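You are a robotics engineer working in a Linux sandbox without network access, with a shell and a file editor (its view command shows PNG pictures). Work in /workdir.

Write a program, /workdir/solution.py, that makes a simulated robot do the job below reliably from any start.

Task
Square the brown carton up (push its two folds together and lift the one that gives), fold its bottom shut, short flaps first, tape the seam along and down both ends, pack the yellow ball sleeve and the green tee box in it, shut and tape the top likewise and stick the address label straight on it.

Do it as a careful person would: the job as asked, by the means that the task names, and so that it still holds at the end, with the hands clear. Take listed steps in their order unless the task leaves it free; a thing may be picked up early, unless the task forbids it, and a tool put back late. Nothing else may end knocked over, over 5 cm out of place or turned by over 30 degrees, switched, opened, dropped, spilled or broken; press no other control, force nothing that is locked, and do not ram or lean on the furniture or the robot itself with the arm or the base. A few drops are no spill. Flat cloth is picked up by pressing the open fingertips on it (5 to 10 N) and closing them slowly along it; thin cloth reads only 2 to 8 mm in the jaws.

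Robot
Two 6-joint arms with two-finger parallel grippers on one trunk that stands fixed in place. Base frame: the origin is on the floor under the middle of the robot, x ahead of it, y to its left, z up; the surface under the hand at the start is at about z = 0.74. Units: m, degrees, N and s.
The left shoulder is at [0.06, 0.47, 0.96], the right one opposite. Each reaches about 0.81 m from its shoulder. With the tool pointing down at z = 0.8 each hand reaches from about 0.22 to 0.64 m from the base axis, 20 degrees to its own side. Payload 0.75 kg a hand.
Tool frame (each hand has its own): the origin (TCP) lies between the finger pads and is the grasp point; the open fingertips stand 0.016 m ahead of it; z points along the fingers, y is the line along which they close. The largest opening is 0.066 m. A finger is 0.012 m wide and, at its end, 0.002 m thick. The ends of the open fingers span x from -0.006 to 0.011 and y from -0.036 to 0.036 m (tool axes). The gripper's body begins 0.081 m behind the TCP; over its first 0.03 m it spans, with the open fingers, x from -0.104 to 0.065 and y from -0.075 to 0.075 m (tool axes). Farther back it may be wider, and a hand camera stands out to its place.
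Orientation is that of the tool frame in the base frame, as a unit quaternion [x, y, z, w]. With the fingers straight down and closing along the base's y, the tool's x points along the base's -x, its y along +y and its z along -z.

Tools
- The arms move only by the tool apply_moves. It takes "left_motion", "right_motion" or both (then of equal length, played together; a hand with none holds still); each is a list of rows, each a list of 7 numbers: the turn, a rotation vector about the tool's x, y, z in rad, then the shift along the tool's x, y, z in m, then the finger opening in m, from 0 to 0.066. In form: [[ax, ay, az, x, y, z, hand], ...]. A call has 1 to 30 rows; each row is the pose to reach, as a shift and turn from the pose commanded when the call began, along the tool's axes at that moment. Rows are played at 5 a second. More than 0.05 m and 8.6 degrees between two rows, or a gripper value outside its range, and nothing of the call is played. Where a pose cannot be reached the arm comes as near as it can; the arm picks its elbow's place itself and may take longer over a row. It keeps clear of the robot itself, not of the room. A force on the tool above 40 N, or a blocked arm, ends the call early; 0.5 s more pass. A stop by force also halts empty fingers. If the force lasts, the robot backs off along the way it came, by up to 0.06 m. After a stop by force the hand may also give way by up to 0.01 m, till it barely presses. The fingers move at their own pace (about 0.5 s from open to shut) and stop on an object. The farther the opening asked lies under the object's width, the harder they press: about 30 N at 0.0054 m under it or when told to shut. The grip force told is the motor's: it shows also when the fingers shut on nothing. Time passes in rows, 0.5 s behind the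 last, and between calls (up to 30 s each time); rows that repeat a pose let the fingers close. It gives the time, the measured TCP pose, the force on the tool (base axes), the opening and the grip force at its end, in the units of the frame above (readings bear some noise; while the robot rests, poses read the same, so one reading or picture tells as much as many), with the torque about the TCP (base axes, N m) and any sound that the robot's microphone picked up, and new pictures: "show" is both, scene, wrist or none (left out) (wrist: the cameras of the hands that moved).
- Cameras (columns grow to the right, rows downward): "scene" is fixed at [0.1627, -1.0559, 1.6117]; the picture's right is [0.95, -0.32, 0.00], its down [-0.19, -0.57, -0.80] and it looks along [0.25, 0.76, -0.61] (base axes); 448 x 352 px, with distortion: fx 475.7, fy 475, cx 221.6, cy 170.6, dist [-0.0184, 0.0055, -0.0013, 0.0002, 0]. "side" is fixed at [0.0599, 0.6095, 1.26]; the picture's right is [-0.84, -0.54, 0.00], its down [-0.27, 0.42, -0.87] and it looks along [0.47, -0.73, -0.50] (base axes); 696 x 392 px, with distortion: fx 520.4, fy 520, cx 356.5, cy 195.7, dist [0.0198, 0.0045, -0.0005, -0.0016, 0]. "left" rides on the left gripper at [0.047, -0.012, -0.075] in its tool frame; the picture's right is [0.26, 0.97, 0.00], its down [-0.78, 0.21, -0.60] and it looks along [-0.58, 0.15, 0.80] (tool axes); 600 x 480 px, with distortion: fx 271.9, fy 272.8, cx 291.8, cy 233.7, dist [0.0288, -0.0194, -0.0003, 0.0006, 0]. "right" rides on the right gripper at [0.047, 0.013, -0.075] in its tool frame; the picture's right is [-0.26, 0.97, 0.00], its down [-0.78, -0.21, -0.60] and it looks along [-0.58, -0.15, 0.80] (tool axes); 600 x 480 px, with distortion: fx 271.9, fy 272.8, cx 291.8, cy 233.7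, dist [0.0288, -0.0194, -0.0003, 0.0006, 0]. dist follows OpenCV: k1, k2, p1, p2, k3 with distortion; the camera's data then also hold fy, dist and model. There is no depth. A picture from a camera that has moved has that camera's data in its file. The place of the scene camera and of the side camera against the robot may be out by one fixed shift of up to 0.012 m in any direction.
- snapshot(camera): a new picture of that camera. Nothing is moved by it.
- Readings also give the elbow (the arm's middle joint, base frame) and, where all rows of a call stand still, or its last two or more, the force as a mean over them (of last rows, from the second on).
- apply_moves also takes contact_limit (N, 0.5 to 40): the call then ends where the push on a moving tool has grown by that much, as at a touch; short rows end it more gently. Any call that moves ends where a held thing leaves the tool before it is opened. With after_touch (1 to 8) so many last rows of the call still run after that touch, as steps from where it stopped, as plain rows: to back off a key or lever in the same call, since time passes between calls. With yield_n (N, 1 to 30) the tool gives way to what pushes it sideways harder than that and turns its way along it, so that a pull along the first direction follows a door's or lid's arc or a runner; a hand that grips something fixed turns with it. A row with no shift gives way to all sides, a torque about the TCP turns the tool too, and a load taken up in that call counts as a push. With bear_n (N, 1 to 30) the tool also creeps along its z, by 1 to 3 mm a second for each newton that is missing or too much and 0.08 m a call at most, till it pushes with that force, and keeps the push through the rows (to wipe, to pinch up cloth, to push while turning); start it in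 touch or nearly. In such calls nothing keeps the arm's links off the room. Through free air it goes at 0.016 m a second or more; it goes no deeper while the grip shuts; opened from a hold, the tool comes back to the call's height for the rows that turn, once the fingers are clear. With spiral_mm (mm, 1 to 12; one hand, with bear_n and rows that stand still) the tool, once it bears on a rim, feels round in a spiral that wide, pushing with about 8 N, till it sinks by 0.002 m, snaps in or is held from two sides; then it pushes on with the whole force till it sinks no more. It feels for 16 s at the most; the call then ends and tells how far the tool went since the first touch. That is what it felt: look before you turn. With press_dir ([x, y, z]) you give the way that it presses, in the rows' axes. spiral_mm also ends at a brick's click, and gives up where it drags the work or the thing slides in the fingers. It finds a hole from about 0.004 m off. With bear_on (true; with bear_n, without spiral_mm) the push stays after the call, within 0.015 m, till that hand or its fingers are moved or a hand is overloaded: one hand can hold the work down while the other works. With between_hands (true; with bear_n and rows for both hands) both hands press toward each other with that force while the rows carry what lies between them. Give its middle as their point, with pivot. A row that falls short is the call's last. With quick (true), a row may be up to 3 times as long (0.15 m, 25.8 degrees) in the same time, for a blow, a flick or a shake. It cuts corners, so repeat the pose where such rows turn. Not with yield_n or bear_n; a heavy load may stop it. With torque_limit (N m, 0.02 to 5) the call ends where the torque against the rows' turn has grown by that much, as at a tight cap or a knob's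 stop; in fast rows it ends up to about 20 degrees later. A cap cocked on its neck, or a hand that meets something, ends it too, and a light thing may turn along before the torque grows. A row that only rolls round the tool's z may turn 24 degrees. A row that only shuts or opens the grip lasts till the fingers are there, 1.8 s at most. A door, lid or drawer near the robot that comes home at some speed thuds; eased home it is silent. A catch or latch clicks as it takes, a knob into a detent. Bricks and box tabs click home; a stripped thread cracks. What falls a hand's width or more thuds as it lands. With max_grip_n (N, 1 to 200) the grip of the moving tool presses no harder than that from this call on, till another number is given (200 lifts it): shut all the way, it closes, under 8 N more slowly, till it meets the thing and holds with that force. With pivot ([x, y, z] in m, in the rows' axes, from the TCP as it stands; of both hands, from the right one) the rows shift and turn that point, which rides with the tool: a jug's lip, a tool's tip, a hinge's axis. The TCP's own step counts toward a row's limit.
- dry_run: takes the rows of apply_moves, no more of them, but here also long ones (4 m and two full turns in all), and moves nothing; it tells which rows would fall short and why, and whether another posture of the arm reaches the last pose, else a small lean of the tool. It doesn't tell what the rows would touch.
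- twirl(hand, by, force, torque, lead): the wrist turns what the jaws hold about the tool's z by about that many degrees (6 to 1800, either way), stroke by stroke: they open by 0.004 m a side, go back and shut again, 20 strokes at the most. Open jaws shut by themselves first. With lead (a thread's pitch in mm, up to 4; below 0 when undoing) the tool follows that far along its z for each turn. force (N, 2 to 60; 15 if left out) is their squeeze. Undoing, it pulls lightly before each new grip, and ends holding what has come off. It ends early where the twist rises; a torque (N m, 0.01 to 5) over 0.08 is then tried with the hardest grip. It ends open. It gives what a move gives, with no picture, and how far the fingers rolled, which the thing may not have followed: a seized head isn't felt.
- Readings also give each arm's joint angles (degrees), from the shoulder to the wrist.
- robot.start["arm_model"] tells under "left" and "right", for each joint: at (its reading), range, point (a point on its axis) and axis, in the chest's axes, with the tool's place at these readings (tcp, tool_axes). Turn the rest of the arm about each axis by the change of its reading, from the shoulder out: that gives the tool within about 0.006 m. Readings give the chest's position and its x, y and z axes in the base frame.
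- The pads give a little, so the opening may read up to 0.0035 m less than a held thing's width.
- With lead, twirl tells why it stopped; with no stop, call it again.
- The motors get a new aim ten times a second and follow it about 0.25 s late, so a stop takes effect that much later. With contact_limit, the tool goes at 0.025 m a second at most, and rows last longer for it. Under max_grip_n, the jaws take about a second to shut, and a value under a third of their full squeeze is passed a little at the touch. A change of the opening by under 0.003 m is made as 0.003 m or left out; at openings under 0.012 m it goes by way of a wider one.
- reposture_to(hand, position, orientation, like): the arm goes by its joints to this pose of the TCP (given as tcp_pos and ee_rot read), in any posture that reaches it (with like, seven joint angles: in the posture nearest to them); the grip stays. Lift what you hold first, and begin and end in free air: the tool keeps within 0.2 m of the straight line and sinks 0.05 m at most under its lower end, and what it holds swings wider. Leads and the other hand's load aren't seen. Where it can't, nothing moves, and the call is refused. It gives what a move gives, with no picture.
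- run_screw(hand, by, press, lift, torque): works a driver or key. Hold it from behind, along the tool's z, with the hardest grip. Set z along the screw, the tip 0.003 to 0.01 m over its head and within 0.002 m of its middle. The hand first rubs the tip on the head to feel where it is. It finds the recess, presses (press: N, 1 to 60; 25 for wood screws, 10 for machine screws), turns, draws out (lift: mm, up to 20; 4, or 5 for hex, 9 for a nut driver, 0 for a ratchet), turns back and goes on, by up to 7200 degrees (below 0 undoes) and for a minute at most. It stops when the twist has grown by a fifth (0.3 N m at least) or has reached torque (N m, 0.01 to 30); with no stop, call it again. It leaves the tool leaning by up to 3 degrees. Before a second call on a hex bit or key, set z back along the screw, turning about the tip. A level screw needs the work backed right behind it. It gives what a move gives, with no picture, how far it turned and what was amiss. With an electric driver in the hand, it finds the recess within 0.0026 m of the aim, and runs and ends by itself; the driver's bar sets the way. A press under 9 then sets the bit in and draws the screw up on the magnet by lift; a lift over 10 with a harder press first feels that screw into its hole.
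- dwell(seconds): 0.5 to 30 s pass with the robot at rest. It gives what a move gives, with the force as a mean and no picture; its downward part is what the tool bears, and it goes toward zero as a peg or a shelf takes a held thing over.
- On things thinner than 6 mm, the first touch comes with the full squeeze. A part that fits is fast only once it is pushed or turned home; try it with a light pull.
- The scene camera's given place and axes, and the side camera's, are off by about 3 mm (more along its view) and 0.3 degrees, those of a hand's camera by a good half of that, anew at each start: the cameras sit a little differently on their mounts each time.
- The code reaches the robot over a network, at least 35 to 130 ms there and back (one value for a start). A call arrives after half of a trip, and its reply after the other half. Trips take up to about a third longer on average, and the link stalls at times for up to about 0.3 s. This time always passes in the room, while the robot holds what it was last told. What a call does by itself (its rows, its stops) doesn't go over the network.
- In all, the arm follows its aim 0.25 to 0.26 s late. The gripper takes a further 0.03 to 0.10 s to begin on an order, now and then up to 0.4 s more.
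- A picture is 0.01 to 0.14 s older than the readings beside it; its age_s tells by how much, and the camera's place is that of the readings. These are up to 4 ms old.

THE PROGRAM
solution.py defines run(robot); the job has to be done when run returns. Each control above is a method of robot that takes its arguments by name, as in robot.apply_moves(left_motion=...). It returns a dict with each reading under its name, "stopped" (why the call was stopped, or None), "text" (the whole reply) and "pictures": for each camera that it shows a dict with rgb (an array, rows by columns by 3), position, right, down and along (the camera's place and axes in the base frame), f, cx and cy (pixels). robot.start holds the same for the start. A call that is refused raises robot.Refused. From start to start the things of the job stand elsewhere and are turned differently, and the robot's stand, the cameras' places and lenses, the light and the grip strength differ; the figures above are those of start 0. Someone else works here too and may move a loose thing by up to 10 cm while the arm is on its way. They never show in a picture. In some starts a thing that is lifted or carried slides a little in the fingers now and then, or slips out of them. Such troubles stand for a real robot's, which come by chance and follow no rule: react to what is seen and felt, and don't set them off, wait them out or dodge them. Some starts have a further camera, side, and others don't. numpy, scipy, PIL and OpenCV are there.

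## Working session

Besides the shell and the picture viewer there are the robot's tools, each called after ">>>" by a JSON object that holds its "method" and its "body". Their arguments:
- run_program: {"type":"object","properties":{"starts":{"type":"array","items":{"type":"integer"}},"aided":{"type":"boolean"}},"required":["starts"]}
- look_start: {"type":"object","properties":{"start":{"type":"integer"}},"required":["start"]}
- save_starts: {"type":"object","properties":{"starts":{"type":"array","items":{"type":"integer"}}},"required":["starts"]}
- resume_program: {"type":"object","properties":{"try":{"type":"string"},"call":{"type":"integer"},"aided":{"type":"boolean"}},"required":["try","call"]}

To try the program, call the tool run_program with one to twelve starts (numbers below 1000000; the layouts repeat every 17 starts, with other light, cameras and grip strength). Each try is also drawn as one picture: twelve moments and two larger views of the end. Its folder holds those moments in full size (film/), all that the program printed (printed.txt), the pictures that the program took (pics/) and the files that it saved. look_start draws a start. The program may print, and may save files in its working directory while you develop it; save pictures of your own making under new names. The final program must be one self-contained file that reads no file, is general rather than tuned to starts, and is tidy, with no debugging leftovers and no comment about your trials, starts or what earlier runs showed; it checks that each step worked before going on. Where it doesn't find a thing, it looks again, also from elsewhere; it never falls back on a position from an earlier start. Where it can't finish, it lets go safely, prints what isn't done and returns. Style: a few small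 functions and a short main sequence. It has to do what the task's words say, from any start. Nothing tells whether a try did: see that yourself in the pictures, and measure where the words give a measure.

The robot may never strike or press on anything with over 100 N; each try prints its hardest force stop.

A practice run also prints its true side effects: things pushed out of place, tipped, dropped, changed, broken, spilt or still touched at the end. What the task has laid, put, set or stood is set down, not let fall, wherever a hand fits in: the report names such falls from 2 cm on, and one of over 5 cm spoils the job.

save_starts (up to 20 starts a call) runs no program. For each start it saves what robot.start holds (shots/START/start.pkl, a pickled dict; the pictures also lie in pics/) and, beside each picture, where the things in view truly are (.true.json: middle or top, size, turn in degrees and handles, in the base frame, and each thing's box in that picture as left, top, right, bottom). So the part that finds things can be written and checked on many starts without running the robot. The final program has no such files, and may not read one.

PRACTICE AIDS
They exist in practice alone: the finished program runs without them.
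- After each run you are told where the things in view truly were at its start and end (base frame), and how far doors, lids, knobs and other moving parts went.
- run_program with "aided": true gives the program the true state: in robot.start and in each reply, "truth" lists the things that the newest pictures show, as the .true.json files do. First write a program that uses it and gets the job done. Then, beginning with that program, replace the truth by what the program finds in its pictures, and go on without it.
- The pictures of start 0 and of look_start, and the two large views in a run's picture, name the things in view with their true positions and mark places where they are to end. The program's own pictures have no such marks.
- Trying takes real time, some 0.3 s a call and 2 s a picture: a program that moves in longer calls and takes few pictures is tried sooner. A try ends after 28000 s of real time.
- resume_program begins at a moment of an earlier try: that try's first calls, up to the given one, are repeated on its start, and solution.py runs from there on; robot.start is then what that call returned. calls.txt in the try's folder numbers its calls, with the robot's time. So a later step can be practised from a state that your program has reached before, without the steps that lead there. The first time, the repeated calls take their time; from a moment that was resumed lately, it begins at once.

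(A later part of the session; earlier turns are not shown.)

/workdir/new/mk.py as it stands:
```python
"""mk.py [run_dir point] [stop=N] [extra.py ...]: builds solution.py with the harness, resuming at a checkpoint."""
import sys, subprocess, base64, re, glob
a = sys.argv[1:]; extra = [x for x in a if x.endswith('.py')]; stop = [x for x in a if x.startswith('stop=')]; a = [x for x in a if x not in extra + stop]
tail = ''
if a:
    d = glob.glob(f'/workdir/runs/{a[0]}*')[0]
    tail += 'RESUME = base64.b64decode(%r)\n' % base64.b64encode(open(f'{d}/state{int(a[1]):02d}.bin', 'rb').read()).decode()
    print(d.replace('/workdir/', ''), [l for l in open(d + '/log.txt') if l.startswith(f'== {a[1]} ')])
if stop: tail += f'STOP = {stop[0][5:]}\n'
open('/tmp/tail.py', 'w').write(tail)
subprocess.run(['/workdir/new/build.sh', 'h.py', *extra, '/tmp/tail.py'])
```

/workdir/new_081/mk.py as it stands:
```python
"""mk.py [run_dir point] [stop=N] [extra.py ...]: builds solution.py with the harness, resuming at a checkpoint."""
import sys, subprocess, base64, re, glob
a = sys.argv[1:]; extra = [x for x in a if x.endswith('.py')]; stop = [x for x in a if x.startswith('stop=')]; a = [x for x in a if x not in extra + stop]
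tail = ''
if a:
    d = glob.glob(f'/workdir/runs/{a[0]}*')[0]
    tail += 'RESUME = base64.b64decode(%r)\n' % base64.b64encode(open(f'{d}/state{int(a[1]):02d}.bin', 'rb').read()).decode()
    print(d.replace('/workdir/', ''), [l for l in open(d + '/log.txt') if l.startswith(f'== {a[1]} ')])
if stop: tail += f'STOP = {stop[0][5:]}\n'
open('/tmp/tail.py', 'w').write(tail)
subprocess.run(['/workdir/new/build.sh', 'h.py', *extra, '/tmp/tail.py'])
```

View /workdir/v/a.png

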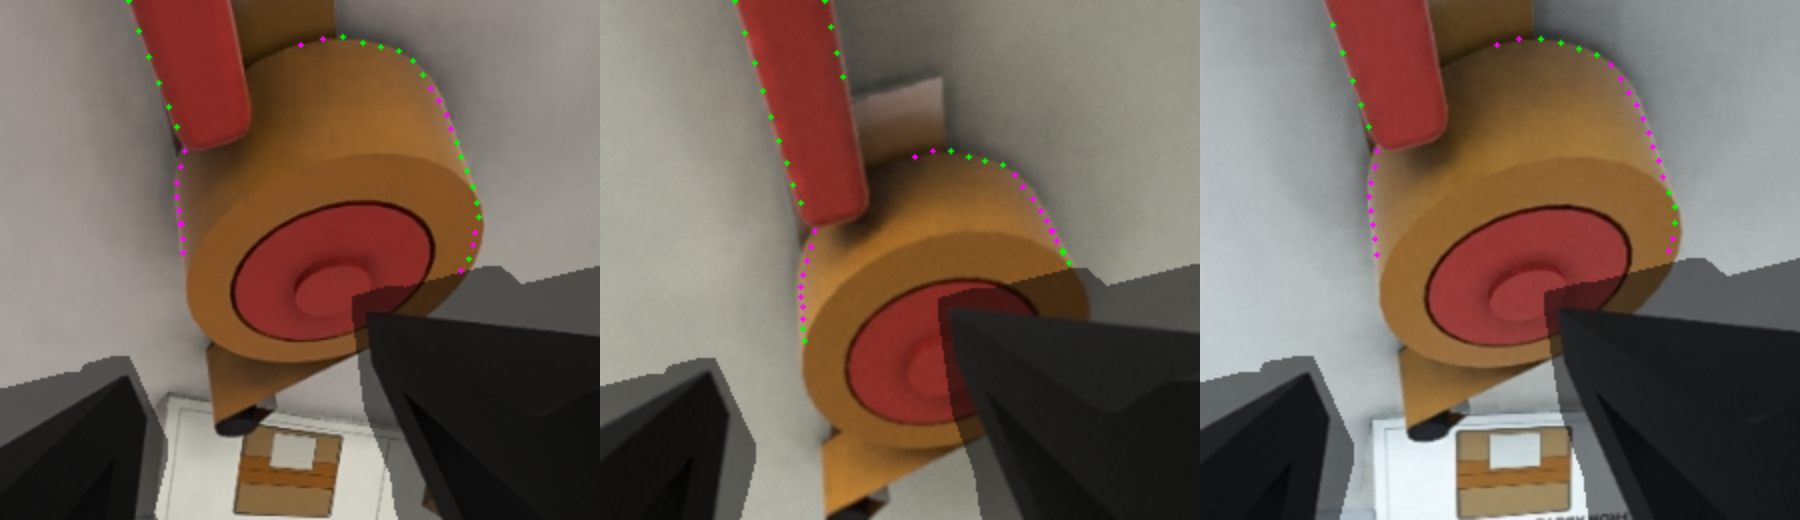

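```bash
cd /workdir/new && ls && wc -l [a-f]_*.py && python3 mk.py && wc -l ../solution.py && cat a_geom.py b_vision.py
```

```text
a_geom.py
b_vision.py
build.sh
c_motion.py
d_things.py
e_steps.py
ed.py
f_main.py
h.py
lay.py
layouts.pkl
mk.py
mock.py
mock0.py
off.py
peek.py
pl.py
rough.pkl
rp.py
sub.py
t1.py
t2.py
t3.py
t4.py
t5.py
t6.py
t7.py
t9.py
x1.py
x2.py
x3.py
  279 a_geom.py
  211 b_vision.py
  330 c_motion.py
  326 d_things.py
  864 e_steps.py
   34 f_main.py
 2044 total
2252 ../solution.py
"""Set up a flat carton, pack it, tape it and label it, with two arms and their cameras.

Lengths are in metres and angles in degrees, but joint angles and rotation vectors are in radians.
A pose is a 4 x 4 matrix in the base frame. A box is a pair of a pose and three half sizes.
"""
import copy
from contextlib import contextmanager, suppress
from functools import partial
from itertools import combinations, product

import cv2
import numpy as np
from scipy.spatial.transform import Rotation

X, Y, Z = np.eye(3)
TABLE = 0.74
RANDOM = np.random.default_rng(0)


class Failed(Exception):
    """A step that did not work out."""


@contextmanager
def supposing(owner, **changes):
    """Plan for a while as if these attributes had other values."""
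    before = {name: getattr(owner, name) for name in changes}
    vars(owner).update(changes)
    yield
    vars(owner).update(before)


# ---------------------------------------------------------------- geometry

def unit(v):
    return np.asarray(v, float) / np.linalg.norm(v, axis=-1, keepdims=True)


def turned(rotation_vector):
    return cv2.Rodrigues(np.asarray(rotation_vector, float))[0]


def rot(axis, degrees):
    return turned(unit(axis) * np.radians(degrees))


def rotvec(R):
    return Rotation.from_matrix(R[:3, :3]).as_rotvec()


def heading(degrees):
    return rot(Z, degrees) @ X


def bearing(v):
    return np.degrees(np.arctan2(v[1], v[0]))


def tilt(toward, degrees):
    """Straight down, but leaning toward a level direction."""
    return unit(toward) * np.sin(np.radians(degrees)) - Z * np.cos(np.radians(degrees))


def axes(z, x=None, y=None):
    """The rotation with this z axis and, as nearly as may be, this x or y axis."""
    z = unit(z)
    y = unit(np.cross(z, x) if y is None else y - z * np.dot(y, z))
    return np.column_stack([np.cross(y, z), y, z])


def pose(position=(0, 0, 0), R=np.eye(3)):
    T = np.eye(4)
    T[:3, :3], T[:3, 3] = R, position
    return T


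def inv(T):
    return pose(-T[:3, :3].T @ T[:3, 3], T[:3, :3].T)


def at(T, points):
    return np.asarray(points, float) @ T[:3, :3].T + T[:3, 3]


def moved(T, shift):
    return pose(T[:3, 3] + shift, T[:3, :3])


def swung(T, R):
    return pose(T[:3, 3], R @ T[:3, :3])


def distance(A, B):
    return np.linalg.norm(A[:3, 3] - B[:3, 3])


def angle(A, B):
    return np.degrees(np.arccos(np.clip(((A[:3, :3] * B[:3, :3]).sum() - 1) / 2, -1, 1)))


def blend(A, B, share):
    return pose((1 - share) * A[:3, 3] + share * B[:3, 3], A[:3, :3] @ turned(share * rotvec(inv(A) @ B)))


def steps(A, goals, step, turn):
    """Poses that lead from A through the goals, at most this far apart."""
    out = []
    for B in goals:
        n = int(np.ceil(max(distance(A, B) / step, angle(A, B) / turn, 1)))
        out += [blend(A, B, (k + 1) / n) for k in range(n)]
        A = B
    return out


def block(corner, opposite):
    return pose((np.array(corner) + opposite) / 2), np.abs(np.array(opposite) - corner) / 2


def carried(T, boxes):
    return [(T @ B, half) for B, half in boxes]


def stacked(boxes):
    return [np.array(part) for part in zip(*boxes)]


def place(boxes, owner, local):
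    """Points in the boxes, each given by its box's index and by coordinates from -1 to 1."""
    T, half = stacked(boxes)
    return np.einsum("nij,nj->ni", T[owner, :3, :3], local * half[owner]) + T[owner, :3, 3]


def corners(boxes):
    signs = np.array(list(product((-1, 1), repeat=3)))
    return place(boxes, np.repeat(np.arange(len(boxes)), 8), np.tile(signs, (len(boxes), 1)))


def gap(these, those):
    """How far apart two lists of boxes are at least, up to 0.1; below 0 where they overlap."""
    if not those:
        return 0.1
    (A, half_a), (B, half_b) = stacked(these), stacked(those)
    between = np.einsum("aij,abi->abj", A[:, :3, :3], B[None, :, :3, 3] - A[:, None, :3, 3])
    outside = np.linalg.norm(np.maximum(np.abs(between) - half_a[:, None], 0), axis=2)
    a, b = np.nonzero(outside - np.linalg.norm(half_b, axis=1) < 0.1)
    R = np.einsum("nij,nik->nkj", A[a, :3, :3], B[b, :3, :3])
    ways = np.concatenate([np.broadcast_to(np.eye(3), R.shape), R, *[np.cross(e, R) for e in np.eye(3)]], 1)
    ways = ways / (np.linalg.norm(ways, axis=2, keepdims=True) + 1e-9)
    apart = (np.abs(ways @ between[a, b, :, None]) - np.abs(ways) @ half_a[a, :, None]
             - np.abs(ways @ R.transpose(0, 2, 1)) @ half_b[b, :, None])
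    return np.where(np.abs(ways).max(2) > 0.5, apart[..., 0], -1).max(1).min(initial=0.1)


def lacking(room, wanted):
    """A cost for having less room than is wanted."""
    return (max(wanted - room, 0) / wanted) ** 2


def first_hit(boxes, origin, rays):
    """How far along each ray the nearest of the boxes lies; inf where there is none."""
    nearest = np.full(len(rays), np.inf)
    for T, half in boxes:
        start, way = at(inv(T), origin), rays @ T[:3, :3] + 1e-12
        a, b = (-half - start) / way, (half - start) / way
        enter, leave = np.minimum(a, b).max(1), np.maximum(a, b).min(1)
        nearest = np.where((0 < enter) & (enter < leave), np.minimum(nearest, enter), nearest)
    return nearest


# ---------------------------------------------------------------- kinematics

SIDES = ("left", "right")
SIGN = {"left": -1.0, "right": 1.0}
SHOULDER = {"left": np.array([0.06, 0.47, 0.96]), "right": np.array([0.06, -0.47, 0.96])}
LOWEST, HIGHEST = np.radians([[-175, -104, 2, -175, -105, -175], [175, 70, 178, 175, 126, 175]])
HOME = np.radians([15, -5, 90, 0, 85, 0])
HAND, OPEN = 0.2, 0.066
PALM = [block([-0.022, -0.075, -0.072], [0.022, 0.075, -0.1]), block([0.022, -0.03, -0.073], [0.065, 0.03, -0.1]),
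        block([-0.115, -0.035, -0.09], [-0.04, 0.035, -0.137]), block([-0.03, -0.03, -0.1], [0.03, 0.03, -0.22])]


def tool(tip, z, x=None, y=None):
    """The tool pose that has its fingertips at this point."""
    R = axes(z, x, y)
    return pose(tip - 0.016 * R[:, 2], R)


def backed(T, by):
    return T @ pose(-by * Z)


class Chain:
    """An arm's geometry. `error` holds its joints' offsets, its base's shift and turn, and its links' excess lengths."""

    def __init__(self, side, error=np.zeros(14)):
        self.signs, self.offset = np.array([SIGN[side], 1, 1, SIGN[side], 1, SIGN[side]]), error[:6]
        self.base = pose(SHOULDER[side] + error[6:9], turned(error[9:12]))
        self.upper_arm, self.forearm = np.array([0.0595, 0, 0.3 + error[12]]), 0.3 + error[13]

    def shifted(self, by):
        other = copy.copy(self)
        other.base = moved(self.base, by)
        return other

    def places(self, q):
        """The elbow's place, the wrist's place and the tool's pose at these joint readings."""
        a = self.signs * (q + self.offset)
        R = self.base[:3, :3] @ turned(a[0] * Z) @ turned(a[1] * Y)
        elbow = self.base[:3, 3] + R @ self.upper_arm
        R = R @ turned(a[2] * Y)
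        wrist = elbow + self.forearm * R[:, 2]
        R = R @ turned(a[3] * Z) @ turned(a[4] * Y) @ turned(a[5] * Z)
        return elbow, wrist, pose(wrist + HAND * R[:, 2], R)

    def forward(self, q):
        return self.places(q)[2]

    def solutions(self, T):
        """All joint readings, with the elbow up, that give this tool pose."""
        T = inv(self.base) @ T
        reach, upper, fore = T[:3, 3] - HAND * T[:3, 2], np.linalg.norm(self.upper_arm), self.forearm
        cosine = (reach @ reach - upper ** 2 - fore ** 2) / (2 * upper * fore)
        if abs(cosine) > 1:
            return []
        bend, yaw, crook = np.arccos(cosine), np.arctan2(reach[1], reach[0]), np.arcsin(self.upper_arm[0] / upper)
        lift = np.arctan2(np.hypot(*reach[:2]), reach[2]) - np.arctan2(fore * np.sin(bend), upper + fore * cosine)
        M = (turned(yaw * Z) @ turned((lift + bend) * Y)).T @ T[:3, :3]
        both = [[yaw, lift - crook, bend + crook, np.arctan2(k * M[1, 2], k * M[0, 2]),
                 k * np.arccos(np.clip(M[2, 2], -1, 1)), np.arctan2(k * M[2, 1], -k * M[2, 0])] for k in (1, -1)]
        return [q for q in self.signs * both - self.offset if np.all(LOWEST <= q) and np.all(q <= HIGHEST)]

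    def follow(self, q, poses):
        """The joint readings that lead on from q through the poses, or None."""
        qs = [q]
        for T in poses:
            near = [q for q in self.solutions(T) if np.abs(q - qs[-1]).max() < 0.9]
            if not near:
                return None
            qs.append(near[0])
        return qs[1:]

    def postures(self, path):
        """The ways in which the arm can follow a path: how awkward each is, and its joint readings."""
        if not all(map(self.solutions, path)):
            return
        poses = steps(path[0], path, 0.025, 10)
        for qs in filter(None, [self.follow(first, poses) for first in self.solutions(path[0])]):
            room = np.minimum(qs - LOWEST, HIGHEST - qs).min(0) - [0, 0, 0.2, 0, 0, 0]
            tight = np.maximum(0.35 - np.r_[room, np.abs(qs)[:, 4].min()], 0)
            if room.min() > 0.1:
                yield 20 * tight @ tight + 0.03 * np.abs(qs)[:, [3, 5]].max(0).sum(), qs

    def lag(self, q, way, load, push):
        """How far each joint rests from its command: last moved that way, with a load in kg, pushing with a force."""
        def work(q):
            elbow, wrist, T = self.places(q)
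            weight = 9.8 * (1.1 * elbow[2] + 0.9 * wrist[2] + 0.9 * (T[2, 3] - 0.09 * T[2, 2]))
            return np.array([weight, T[:3, 3] @ (push + 9.8 * load * Z)])

        own, outer = (work(q) - [work(q + 1e-4 * u) for u in np.eye(6)]).T / 1e-4
        friction = [0.1, 0.12, 0.2, 0.22, 0.22, 0.2] + np.abs(own) * [0, 0.06, 0.055, 0, 0, 0]
        sag = own * [0, 0.106, 0.105, 0.5, 0.33, 0] + outer * [0.72, 0.17, 0.17, 0.55, 0.4, 0.5]
        return np.radians(sag - way * friction)


def travelled(a, b):
    """How far a part of the arm may move between two sets of joint angles."""
    return np.abs(b - a) @ [0.6, 0.6, 0.45, 0.22, 0.22, 0.15]


def fingers(width):
    sections = (0.01, 0.006, 0.016, -0.005), (0.018, 0.015, -0.005, -0.03), (0.026, 0.024, -0.03, -0.072)
    return [block([-x, k * width / 2, front], [x, k * (width / 2 + y), back])
            for k in (1, -1) for x, y, front, back in sections]


def limb(a, b):
    R = axes(b - a, y=np.cross(b - a, Z + 1e-3 * X))
    return pose((a + b) / 2, R), np.array([0.03, 0.03, np.linalg.norm(b - a) / 2 + 0.02])


# ---------------------------------------------------------------- vision

def sample(image, pixels):
    pixels = np.asarray(pixels, np.float32)
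    rows = pixels.reshape(-1, pixels.shape[-2], 2)
    values = cv2.remap(image, rows[..., 0], rows[..., 1], cv2.INTER_LINEAR)
    return values.reshape(pixels.shape[:-1] + image.shape[2:])


class Camera:
    """A lens, its pose (on the tool, if an arm carries it) and the tint in which it shows the table."""

    def __init__(self, name, picture, mount, arm):
        self.name, self.mount, self.arm, self.white = name, mount, arm, np.zeros(3)
        self.size = np.shape(picture["rgb"])[:2]
        self.K = np.array([[picture["f"], 0, picture["cx"]], [0, picture.get("fy", picture["f"]), picture["cy"]], Z])
        self.dist = np.array(picture.get("dist", np.zeros(5)), float)

    def pixels(self, points):
        x, y = np.moveaxis(points[..., :2] / np.maximum(points[..., 2:], 0.002), -1, 0)
        k1, k2, p1, p2, _ = self.dist
        r2 = np.minimum(x * x + y * y, 2.2)
        scale = 1 + k1 * r2 + k2 * r2 * r2 + 2 * (p1 * np.clip(y, -2, 2) + p2 * np.clip(x, -2, 2))
        pixels = np.stack([x * scale + p2 * r2, y * scale + p1 * r2], -1) * np.diag(self.K)[:2] + self.K[:2, 2]
        return np.where(points[..., 2:] > 0, pixels, -1e4)

    def rays(self, pixels):
        flat = cv2.undistortPoints(np.asarray(pixels, float).reshape(-1, 1, 2), self.K, self.dist)[:, 0]
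        return unit(np.column_stack([flat, np.ones(len(flat))]))


class View:
    """What a camera sees from the pose T; `free` is where no part of the robot is in the picture."""

    def __init__(self, camera, T):
        self.camera, self.T, self.free = camera, T, np.ones(camera.size, np.uint8)

    def without(self, boxes):
        for box in boxes:
            points = at(inv(self.T), corners([box]))
            if points[:, 2].max() > 0.005:
                points[:, 2] = np.maximum(points[:, 2], 0.005)
                cv2.fillConvexPoly(self.free, cv2.convexHull(self.camera.pixels(points).astype(np.int32)), 0)
        self.free = cv2.erode(self.free, np.ones((9, 9), np.uint8))
        return self

    def develop(self, picture):
        """Take in the picture. A tint is the logarithm of red over green, green over blue and brightness."""
        self.rgb = np.asarray(picture["rgb"])
        logs = np.log(cv2.GaussianBlur(self.rgb.astype(np.float32), (0, 0), 0.9) + 6)
        self.tint = (logs @ [[1, 0, 1 / 3], [-1, 1, 1 / 3], [0, -1, 1 / 3]] - self.camera.white).astype(np.float32)
        return self

    def posed(self, T):
        other = copy.copy(self)
        other.T = T
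        return other

    def project(self, points):
        return self.camera.pixels(at(inv(self.T), points))

    def sees(self, points):
        return sample(self.free, self.project(points)) > 0

    def hits(self, boxes, pixels):
        return first_hit(boxes, self.T[:3, 3], self.camera.rays(pixels) @ self.T[:3, :3].T)

    def likeness(self, colour):
        """From 1 where the picture has this colour to -1 where it has another; 0 where the robot is."""
        unlike = (((self.tint - colour.tint) / colour.spread) ** 2).sum(-1)
        return ((2 / (1 + unlike ** 2) - 1) * self.free).astype(np.float32)


class Colour:
    """A tint, how much it may vary, and the mix of tints that best sets it off from what is around."""

    def __init__(self, tint, spread, contrast):
        self.tint, self.spread, self.contrast = np.array([tint, spread, contrast], np.float32)


def solve(misses, x, spread, scale):
    """One least squares step that plays down misses beyond `scale`; x is expected within `spread` of zero."""
    free = np.flatnonzero(spread)
    miss = misses(x)
    slopes = np.column_stack([(misses(x + 1e-3 * spread * u) - miss) / 1e-3 for u in np.eye(len(x))[free]])
    weighed = slopes.T * 0.05 / (1 + (miss / scale) ** 2) ** 2
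    step = np.zeros(len(x))
    step[free] = np.linalg.solve(weighed @ slopes + np.eye(len(free)), weighed @ miss + x[free] / spread[free])
    return x - spread * step


class Matches:
    """The features that two of the views share: for each, the two views' indices and its ray in either camera."""

    def __init__(self, views):
        sift, features, found = cv2.SIFT_create(contrastThreshold=0.02), [], []
        for index, view in enumerate(views):
            points, looks = sift.detectAndCompute(cv2.cvtColor(view.rgb, cv2.COLOR_RGB2GRAY), view.free)
            if len(points) > 1:
                features.append((index, view.camera.rays([p.pt for p in points]), np.float32(unit(np.sqrt(looks)))))
        for (i, rays_i, looks_i), (j, rays_j, looks_j) in combinations(features, 2):
            unlike = 1 - looks_i @ looks_j.T
            best, (first, second) = unlike.argmin(1), np.partition(unlike, 1, axis=1)[:, :2].T
            sure = np.flatnonzero((unlike.argmin(0)[best] == np.arange(len(best))) & (first < 0.64 * second))
            found.append((np.tile([i, j], (len(sure), 1)), np.stack([rays_i[sure], rays_j[best[sure]]], 1)))
        self.pairs, self.rays = map(np.concatenate, zip(*found))

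    def lines(self, views):
        """The first camera's place, the way to the second one, and the two rays in the room."""
        T = np.array([view.T for view in views])[self.pairs]
        return T[:, 0, :3, 3], T[:, 1, :3, 3] - T[:, 0, :3, 3], *np.einsum("nkij,nkj->kni", T[..., :3, :3], self.rays)

    def misses(self, views):
        """By about how many pixels the two rays miss each other."""
        _, base, a, b = self.lines(views)
        across_a, across_b = np.cross(base, a), np.cross(base, b)
        return 270 * (across_a * b).sum(1) / np.sqrt((across_a ** 2 + across_b ** 2).sum(1) + 1e-12)

    def places(self, views):
        origin, base, a, b = self.lines(views)
        normal = np.cross(a, b)
        depth = (np.cross(base, b) * normal).sum(1) / ((normal ** 2).sum(1) + 1e-12)
        good = (np.abs(self.misses(views)) < 1) & (depth > 0) & (np.linalg.norm(normal, axis=1) > 0.1)
        return (origin + depth[:, None] * a)[good]


def scatter(boxes, count):
    """Points spread through the boxes, more of them in the larger ones."""
    area = np.array([np.sort(half)[1:].prod() for _, half in boxes])
    return place(boxes, RANDOM.choice(len(boxes), count, p=area / area.sum()), RANDOM.uniform(-1, 1, (count, 3)))


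def search(views, patches, centre, spread):
    """The slide and turn, of about `spread` at most, that bring patches, each a colour and boxes, to where they are seen."""
    clues = [(scatter(boxes, 80 // len(patches)) - centre, [cv2.GaussianBlur(view.likeness(colour), (0, 0), 2) for view in views])
             for colour, boxes in patches]
    tries = RANDOM.uniform(-1, 1, (int(400 + 3e4 * spread[0] * spread[1]), 3)) * spread
    tries[0] = 0
    for blur in 0.8 ** np.arange(12):
        score = 0
        for points, images in clues:
            flat = (points @ [1, 1j, 0]) * np.exp(1j * tries[:, 2:]) + tries[:, :2] @ [[1], [1j]]
            placed = centre + np.stack(np.broadcast_arrays(flat.real, flat.imag, points[:, 2]), -1)
            score += sum(sample(image, view.project(placed)).mean(1) for view, image in zip(views, images))
        best = tries[np.argsort(-score)[:20]]
        tries = np.vstack([best, np.repeat(best, 20, 0) + RANDOM.normal(size=(400, 3)) * blur * [0.02, 0.02, spread[2] / 3]])
    return pose(centre + np.r_[best[0, :2], 0], turned(best[0, 2] * Z)) @ pose(-centre)


def edge_points(boxes, spacing=0.006):
    """Points along the boxes' edges, as `place` takes them, and each one's direction."""
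    owner, local, along = [], [], []
    for (index, (_, half)), k in product(enumerate(boxes), range(3)):
        n = int(2 * half[k] / spacing)
        for a, b in product((1, -1), repeat=2) if n > 1 else ():
            local += [np.roll([(2 * np.arange(n) + 1) / n - 1, [a] * n, [b] * n], k, axis=0).T]
            owner, along = owner + [index] * n, along + [np.eye(3)[k]] * n
    return np.array(owner), np.vstack(local), np.array(along)


def outline(view, thing, others):
    """The edge points that lie on a thing's outline in a view, with their pixels and outward directions."""
    boxes = thing.looks()
    owner, local, along = edge_points(boxes)
    points = place(boxes, owner, local)
    pixels = view.project(points)
    out = unit((view.project(place(boxes, owner, local + 0.01 * along)) - pixels + 1e-9) @ [[0, -1], [1, 0]])
    ahead, behind = (np.isfinite(view.hits(boxes, pixels + k * out)) for k in (0.4, -0.4))
    out[ahead] *= -1
    keep = (ahead != behind) & np.isinf(view.hits(boxes + carried(thing.T, thing.vague), pixels + 4 * out)) & view.sees(points)
    keep &= first_hit(others, view.T[:3, 3], points - view.T[:3, 3]) > 1
    return owner[keep], local[keep], pixels[keep], out[keep]


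def seek_edges(view, colour, pixels, out, reach):
    """From each pixel, the place along its direction where the colour ends, and whether there is one."""
    offsets = np.arange(-reach - 2, reach + 3)
    lines, across = pixels[:, None] + offsets[:, None] * out[:, None], out[:, None, ::-1] * [1, -1]
    values = sum(sample(view.tint, lines + k * across) for k in (-1.5, 0, 1.5)) @ colour.contrast / 3
    free = sample(view.free, lines) > 0
    fall = (values[:, :-2] - values[:, 2:]) * (free[:, :-2] & free[:, 2:])
    before, here, after = fall[:, :-2], fall[:, 1:-1], fall[:, 2:]
    merit = (np.minimum(here, 0.2) + 0.3 * here) * np.exp(-0.5 * (offsets[2:-2] / reach) ** 2)
    best = np.arange(len(pixels)), np.argmax(merit * (here >= np.maximum(before, after)), 1)
    fine = np.clip(0.5 * (after - before)[best] / np.maximum((2 * here - before - after)[best], 1e-6), -0.5, 0.5)
    return pixels + (offsets[2:-2][best[1]] + fine)[:, None] * out, here[best] > 0.07


def fit(scene, x, spread, others, reaches=(20, 14, 10, 6, 4, 3), more=lambda views: []):
    """Find x so that scene(x), views and things, has the outlines that are seen; gives x and the share that fits."""
    for reach in reaches:
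        (views, things), edges, count = scene(x), [], 0
        for (i, view), (k, thing) in product(enumerate(views), enumerate(things)):
            hiding = others + [box for other in things if other is not thing for box in other.boxes()]
            owner, local, pixels, out = outline(view, thing, hiding)
            if len(owner):
                found, clear = seek_edges(view, thing.colour, pixels, out, reach)
                edges.append((i, k, owner[clear], local[clear], found[clear], out[clear]))
                count += len(owner)

        def misses(x):
            views, things = scene(x)
            boxes = [thing.looks() for thing in things]
            return np.concatenate([more(views)] + [((views[i].project(place(boxes[k], owner, local)) - found) * out).sum(1)
                                                   for i, k, owner, local, found, out in edges])

        for _ in range(2):
            x = solve(misses, x, spread, max(1.5, reach / 3))
    return x, (np.abs(misses(x)) < 2.5).sum() / max(count, 30)
```

```bash
cd /workdir/new && cat c_motion.py
```

```text
# ---------------------------------------------------------------- the robot

FURNITURE = [block([0, -2, 0], [2, 2, TABLE]), block([-0.3, -0.6, 0], [0.19, 0.6, 0.83])]


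class Arm:
    """One arm. The robot reckons by the `nominal` chain; true poses come from `chain`, which is the `calibrated` one,
    shifted by what the hand's camera last saw."""

    def __init__(self, rig, side):
        self.rig, self.side, self.camera = rig, side, None
        self.chain = self.calibrated = self.nominal = Chain(side)
        self.held = self.in_hand = self.taken = self.origin = None
        self.grip = OPEN
        self.halt()

    def halt(self):
        """Take the place where the arm is as the one that it was sent to."""
        self.goal, self.sent, self.way = self.q, self.nominal.forward(self.q), np.zeros(6)
        self.push = self.pushed = np.zeros(3)

    @property
    def q(self):
        return np.radians(np.delete(self.rig.last[f"{self.side}_joint angles"], 2))

    @property
    def other(self):
        return self.rig.arms[self.side == "left"]

    @property
    def width(self):
        return self.rig.last[f"{self.side}_width"]

    @property
    def tcp(self):
        return self.chain.forward(self.q)

    @property
    def aim(self):
        return self.chain.forward(self.goal)

    def take(self, thing):
        """From now on the thing goes with the hand."""
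        self.held, self.origin, thing.floor = thing, thing.T, None
        self.in_hand = inv(self.tcp) @ thing.T
        self.taken = self.in_hand[:3, :3]

    def leave(self, T, floor=TABLE):
        """The thing that was held now rests about at T."""
        self.held.T, self.held.floor = T, floor
        self.held.grounded()
        self.held = None

    def body(self, q):
        elbow, wrist, T = self.chain.places(q)
        return carried(T, PALM) + [limb(elbow, wrist)]

    def front(self, q):
        load = carried(self.in_hand, self.held.parts()) if self.held else []
        return carried(self.chain.forward(q), fingers(self.width) + load)

    def obstacles(self, but=None):
        other = self.other
        return self.rig.furniture + self.rig.boxes(but, self.held) + other.body(other.goal) + other.front(other.goal)

    def command(self, q, way, push):
        """The pose to ask for, so that the arm gets to these joint angles in spite of sag and friction."""
        return self.nominal.forward(q - self.chain.lag(q, way, self.held.mass if self.held else 0, push))

    def plan(self, poses):
        """For each pose the joint angles, the way in which each joint last moved, and the command."""
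        qs, way, plan = self.chain.follow(self.goal, poses), self.way, []
        if qs is None:
            raise Failed(f"the {self.side} hand cannot follow its path")
        for before, q, push in zip([self.goal] + qs, qs, np.linspace(self.pushed, self.push, len(qs) + 1)[1:]):
            way = np.clip(way + (q - before) / 0.003, -1, 1)
            plan.append((q, way, self.command(q, way, push)))
        return plan

    def move(self, *goals, grip=None, step=0.025, **options):
        return self.rig.play({self: steps(self.aim, goals, step, 6)}, grip, **options)

    def shift(self, by, **options):
        return self.move(moved(self.aim, by), **options)

    def jaws(self, width, force=200):
        self.move(self.aim, self.aim, grip=width, max_grip_n=force)

    def grasp(self, T, force, least, most):
        """Go to T and shut the jaws there, on something of a thickness within these bounds."""
        self.move(T, step=0.012)
        self.jaws(0, force)
        if not least <= self.width <= most:
            raise Failed(f"the {self.side} hand missed its hold")

    def let_go(self, width=0.035):
        self.push = np.zeros(3)
        self.jaws(width)
        self.move(backed(self.aim, 0.06), step=0.015)

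    def lift_off(self):
        self.push = np.zeros(3)
        self.move(moved(self.aim, 0.015 * Z), backed(moved(self.aim, 0.015 * Z), 0.04), step=0.008)

    def press(self, force, T):
        """Press with this force on what lies about at T; gives how far off it turned out to be."""
        self.push, offset = force, np.zeros(3)
        for _ in range(6):
            self.move(moved(T, offset), moved(T, offset), step=0.005)
            sunk = (self.tcp - self.aim)[:3, 3] @ unit(force)
            offset = offset + sunk * unit(force)
            if abs(sunk) < 0.0015:
                return offset
        raise Failed(f"the {self.side} hand found nothing to press on")

    def repose(self, q):
        """Go to these joint angles by the joints."""
        way = np.sign(q - self.goal)
        T = self.command(q, way, self.push)
        try:
            reply = self.rig.robot.reposture_to(hand=self.side, position=T[:3, 3].tolist(), like=np.insert(np.degrees(q), 2, 0).tolist(),
                                                orientation=Rotation.from_matrix(T[:3, :3]).as_quat().tolist())
        except self.rig.robot.Refused:
            if np.abs(q - self.goal).max() < 0.1:
                raise Failed(f"the {self.side} arm finds no way") from None
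            self.repose((self.goal + q) / 2)
            return self.repose(q)
        self.sent, self.goal, self.way, self.pushed = T, q, way, self.push
        if self.rig.note(reply):
            raise Failed(f"the {self.side} arm was stopped on its way")

    def route(self, q):
        """Joint angles to pass on the way to q, round whatever is in the way."""
        boxes = self.obstacles()
        ends = [(end, gap(self.body(end) + self.front(end), boxes) - 0.002) for end in (self.goal, q)]

        def clear(a, b):
            share = 0.0
            while True:
                here = a + (b - a) * min(share, 1)
                room = gap(self.body(here) + self.front(here), boxes)
                if room < min(0.03, *[least + 0.07 * travelled(here, end) for end, least in ends]):
                    return False
                if share >= 1:
                    return True
                share += max(0.025, room) / (travelled(a, b) + 1e-9)

        trees = [[self.goal]], [[q]]
        for turn in range(3000):
            grown, other = trees[turn % 2], trees[1 - turn % 2]
            path = grown[RANDOM.integers(len(grown))]
            if turn:
                step = RANDOM.uniform(0.1, 0.9) * RANDOM.normal([0, -0.3, -0.1, 0, 0, 0], [0.5, 0.3, 0.3, 0.7, 0.7, 0.7])
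                via = np.clip(path[-1] + step, LOWEST + [0, 0.9, 0.3, 0.1, 0.1, 0.1], HIGHEST - [0, 0.1, 0.5, 0.1, 0.1, 0.1])
                if not clear(via, path[-1]):
                    continue
                path = path + [via]
                grown.append(path)
            rest = min(other, key=lambda branch: travelled(branch[-1], path[-1]))
            if clear(path[-1], rest[-1]):
                path, route = rest + path[::-1] if turn % 2 else path + rest[::-1], []
                while len(path) > 1:
                    path = path[next(k for k in range(len(path) - 1, 0, -1) if k == 1 or clear(path[0], path[k])):]
                    route.append(path[0])
                return route
        raise Failed(f"the {self.side} arm finds no free way")

    def travel(self, q):
        self.chain = self.calibrated
        for via in self.route(q):
            for between in np.linspace(self.goal, via, int(np.abs(via - self.goal).max() / 1.3) + 2)[1:]:
                self.repose(between)

    def choose(self, path, options=((),), work=None, boxes=None, dislike=None, margin=0.012):
        """The option whose path(*option) is easiest and clearest: its cost, itself and its first joint angles.

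        The hand keeps clear of the boxes; the fingers and what they hold keep clear of all things but the `work`."""
        boxes, others, best = boxes or self.obstacles(), self.rig.boxes(work, self.held), (np.inf, None, None)
        ways = [(cost + 0.05 * travelled(self.goal, qs[0]) + (dislike(*option) if dislike else 0), option, qs)
                for option in options for cost, qs in self.chain.postures(path(*option))]
        for cost, option, qs in sorted(ways, key=lambda way: way[0]):
            if cost >= best[0]:
                break
            room = min(gap([box for q in qs for box in self.body(q)], boxes),
                       gap([box for q in qs for box in self.front(q)], others))
            cost += 2 * lacking(room, margin)
            if cost < best[0] and room > -0.004:
                best = cost, option, qs[0]
        return best

    def begin(self, path, options=((),), work=None, width=None, look=True, **rules):
        """Go to the start of the best path and give its option; choose anew if the work is seen to be elsewhere."""
        options = list(options)
        if width is not None and width != self.grip:
            self.jaws(width)
        for _ in range(4):
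            _, option, q = self.choose(path, options, work, **rules)
            if option is None:
                raise Failed(f"the {self.side} hand has no room for its work")
            self.travel(q)
            if not (work and look):
                return option
            if self.rig.locate(work) < 0.015:
                self.move(path(*option)[0])
                return option
        raise Failed(f"the {work.name} does not stay in place")

    def watch(self, thing, around=80):
        """Go out of the way, to where the hand's camera looks at a thing from about this far round on its own side."""
        def path(azimuth, lean, away):
            toward = heading(SIGN[self.side] * azimuth)
            R = axes(tilt(toward, lean), x=-toward)
            return [pose(thing.T[:3, 3] - R @ at(self.camera.mount, away * unit([0, -0.25, 1])), R)]

        self.begin(path, product(range(-20, 121, 20), (0, 15, 30, 45), (0.42, 0.52, 0.65, 0.8)), margin=0.05,
                   dislike=lambda azimuth, lean, away: abs(azimuth - around) / 100 + abs(lean - 15) / 200 + 3 * away)


class Rig:
    """Both arms, the cameras, and what is known of the room."""

    def __init__(self, robot):
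        self.robot, self.last = robot, robot.start
        self.furniture, self.things = FURNITURE, []
        self.arms = self.left, self.right = Arm(self, "left"), Arm(self, "right")
        self.cameras = []
        for name, picture in robot.start["pictures"].items():
            arm, T = dict(zip(SIDES, self.arms)).get(name), pose(picture["position"], axes(picture["along"], x=picture["right"]))
            self.cameras.append(Camera(name, picture, inv(arm.tcp) @ T if arm else T, arm))
            if arm:
                arm.camera = self.cameras[-1]

    def boxes(self, *but):
        return [box for thing in self.things if thing not in but for box in thing.boxes()]

    def note(self, reply):
        """Take in the robot's reply; gives why it stopped, if it did. A stop takes the push off both arms."""
        self.last, stopped = reply, reply.get("stopped") or ""
        for arm in self.arms:
            if stopped:
                arm.halt()
            if arm.held:
                arm.held.T = arm.tcp @ arm.in_hand
                if f"({arm.side} hand): the held thing left" in stopped:
                    arm.leave(pose(arm.held.T[:3, 3], arm.origin[:3, :3]))
        return stopped

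    def heard(self, sound):
        return any(line.startswith("heard") and sound in line for line in self.last["text"].splitlines())

    def rows(self, paths, grip):
        """Plans for paths of equal length, with their steps split to the size that a row may have."""
        rows = {arm: [] for arm in paths}
        widths = {arm: np.broadcast_to(arm.grip if grip is None else grip, len(path)) for arm, path in paths.items()}
        for k, step in enumerate(zip(*[arm.plan(path) for arm, path in paths.items()])):
            before = [rows[arm][-1][2] if k else arm.sent for arm in paths]
            n = max(len(steps(A, [B], 0.048, 8.3)) for A, (_, _, B) in zip(before, step))
            for arm, A, (q, way, B) in zip(paths, before, step):
                rows[arm] += [(q, way, blend(A, B, (i + 1) / n), widths[arm][k]) for i in range(n)]
        return rows

    def play(self, paths, grip=None, **options):
        """Play the arms' paths together; tells whether a touch that was asked for ended them."""
        rows = self.rows(paths, grip)
        for first in range(0, max(map(len, rows.values())), 30):
            batch = {arm: rows[arm][first:first + 30] for arm in paths}
            motions = {f"{arm.side}_motion": [[*rotvec(inv(arm.sent) @ T), *(inv(arm.sent) @ T)[:3, 3], float(width)]
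                                              for _, _, T, width in batch[arm]] for arm in paths}
            reply = self.robot.apply_moves(**motions, **options)
            for arm in paths:
                (arm.goal, arm.way, arm.sent, arm.grip), arm.pushed = batch[arm][-1], arm.push
            stopped, short = self.note(reply), [arm for arm in paths if f"{arm.side} hand out of reach" in reply["text"]]
            for arm in paths if "row's line" in stopped else ():
                arm.sent = arm.command(arm.q, arm.way, arm.push)
            for arm in short:
                arm.halt()
                arm.repose(arm.goal)
            if stopped and "contact_limit" in options and "held thing left" not in stopped:
                return True
            if short or stopped:
                raise Failed(f"a move ended early ({stopped or 'out of reach'})")
        return False

    def together(self, *stages, arms=None, step=0.025, turn=6.0):
        """Move the hands together through stages, each with a pose for either hand."""
        paths = {arm: [arm.aim] for arm in arms or self.arms}
        for stage in stages:
            n = max(len(steps(path[-1], [T], step, turn)) for path, T in zip(paths.values(), stage))
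            for path, T in zip(paths.values(), stage):
                path += [blend(path[-1], T, (k + 1) / n) for k in range(n)]
        self.play({arm: path[1:] for arm, path in paths.items()})

    def view(self, camera):
        parts = []
        for arm in self.arms:
            parts += carried(arm.tcp, fingers(arm.width))
            if arm is not camera.arm:
                parts += arm.body(arm.q) + [limb(SHOULDER[arm.side], arm.chain.places(arm.q)[0])]
        return View(camera, camera.arm.tcp @ camera.mount if camera.arm else camera.mount).without(parts)

    def shoot(self, view):
        return view.develop(self.robot.snapshot(camera=view.camera.name)["pictures"][view.camera.name])

    def views(self, points):
        """New pictures from the cameras that have some of the points in view."""
        self.note(self.robot.dwell(seconds=0.5))
        return [self.shoot(view) for view in map(self.view, self.cameras) if view.sees(points).mean() > 0.15]

    def locate(self, *things, reach=(0.12, 0.12, 0.5), guises=()):
        """Bring the poses of things, and those of the hands, up to date; gives how far off the first thing was."""
        views, before = self.views(scatter(things[0].looks(), 60)), corners(things[0].boxes())
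        holding = [arm for arm in self.arms if arm.held in things]
        for arm in holding:
            arm.held.T = swivelled(views, arm.held, arm.tcp, self.boxes(arm.held))
        for view, shifted in zip(views, sight(views, things, self.boxes(*things), reach, guises=guises)):
            if view.camera.arm:
                view.camera.arm.chain = view.camera.arm.chain.shifted((shifted.T - view.T)[:3, 3])
        for arm in holding:
            arm.in_hand = inv(arm.tcp) @ arm.held.T
        return np.linalg.norm(corners(things[0].boxes()) - before, axis=1).max()

    def redder(self, points, beside):
        """The share of the points that the cameras show redder than the points beside them."""
        votes = np.zeros(len(points))
        for view in self.views(points):
            free = (first_hit(self.boxes(), view.T[:3, 3], points - view.T[:3, 3]) > 1) & view.sees(points) & view.sees(beside)
            votes += free * np.clip(np.subtract(*sample(view.tint[..., 0], view.project([points, beside]))) - 0.06, -0.06, 0.06)
        return np.mean(votes > 0)
```

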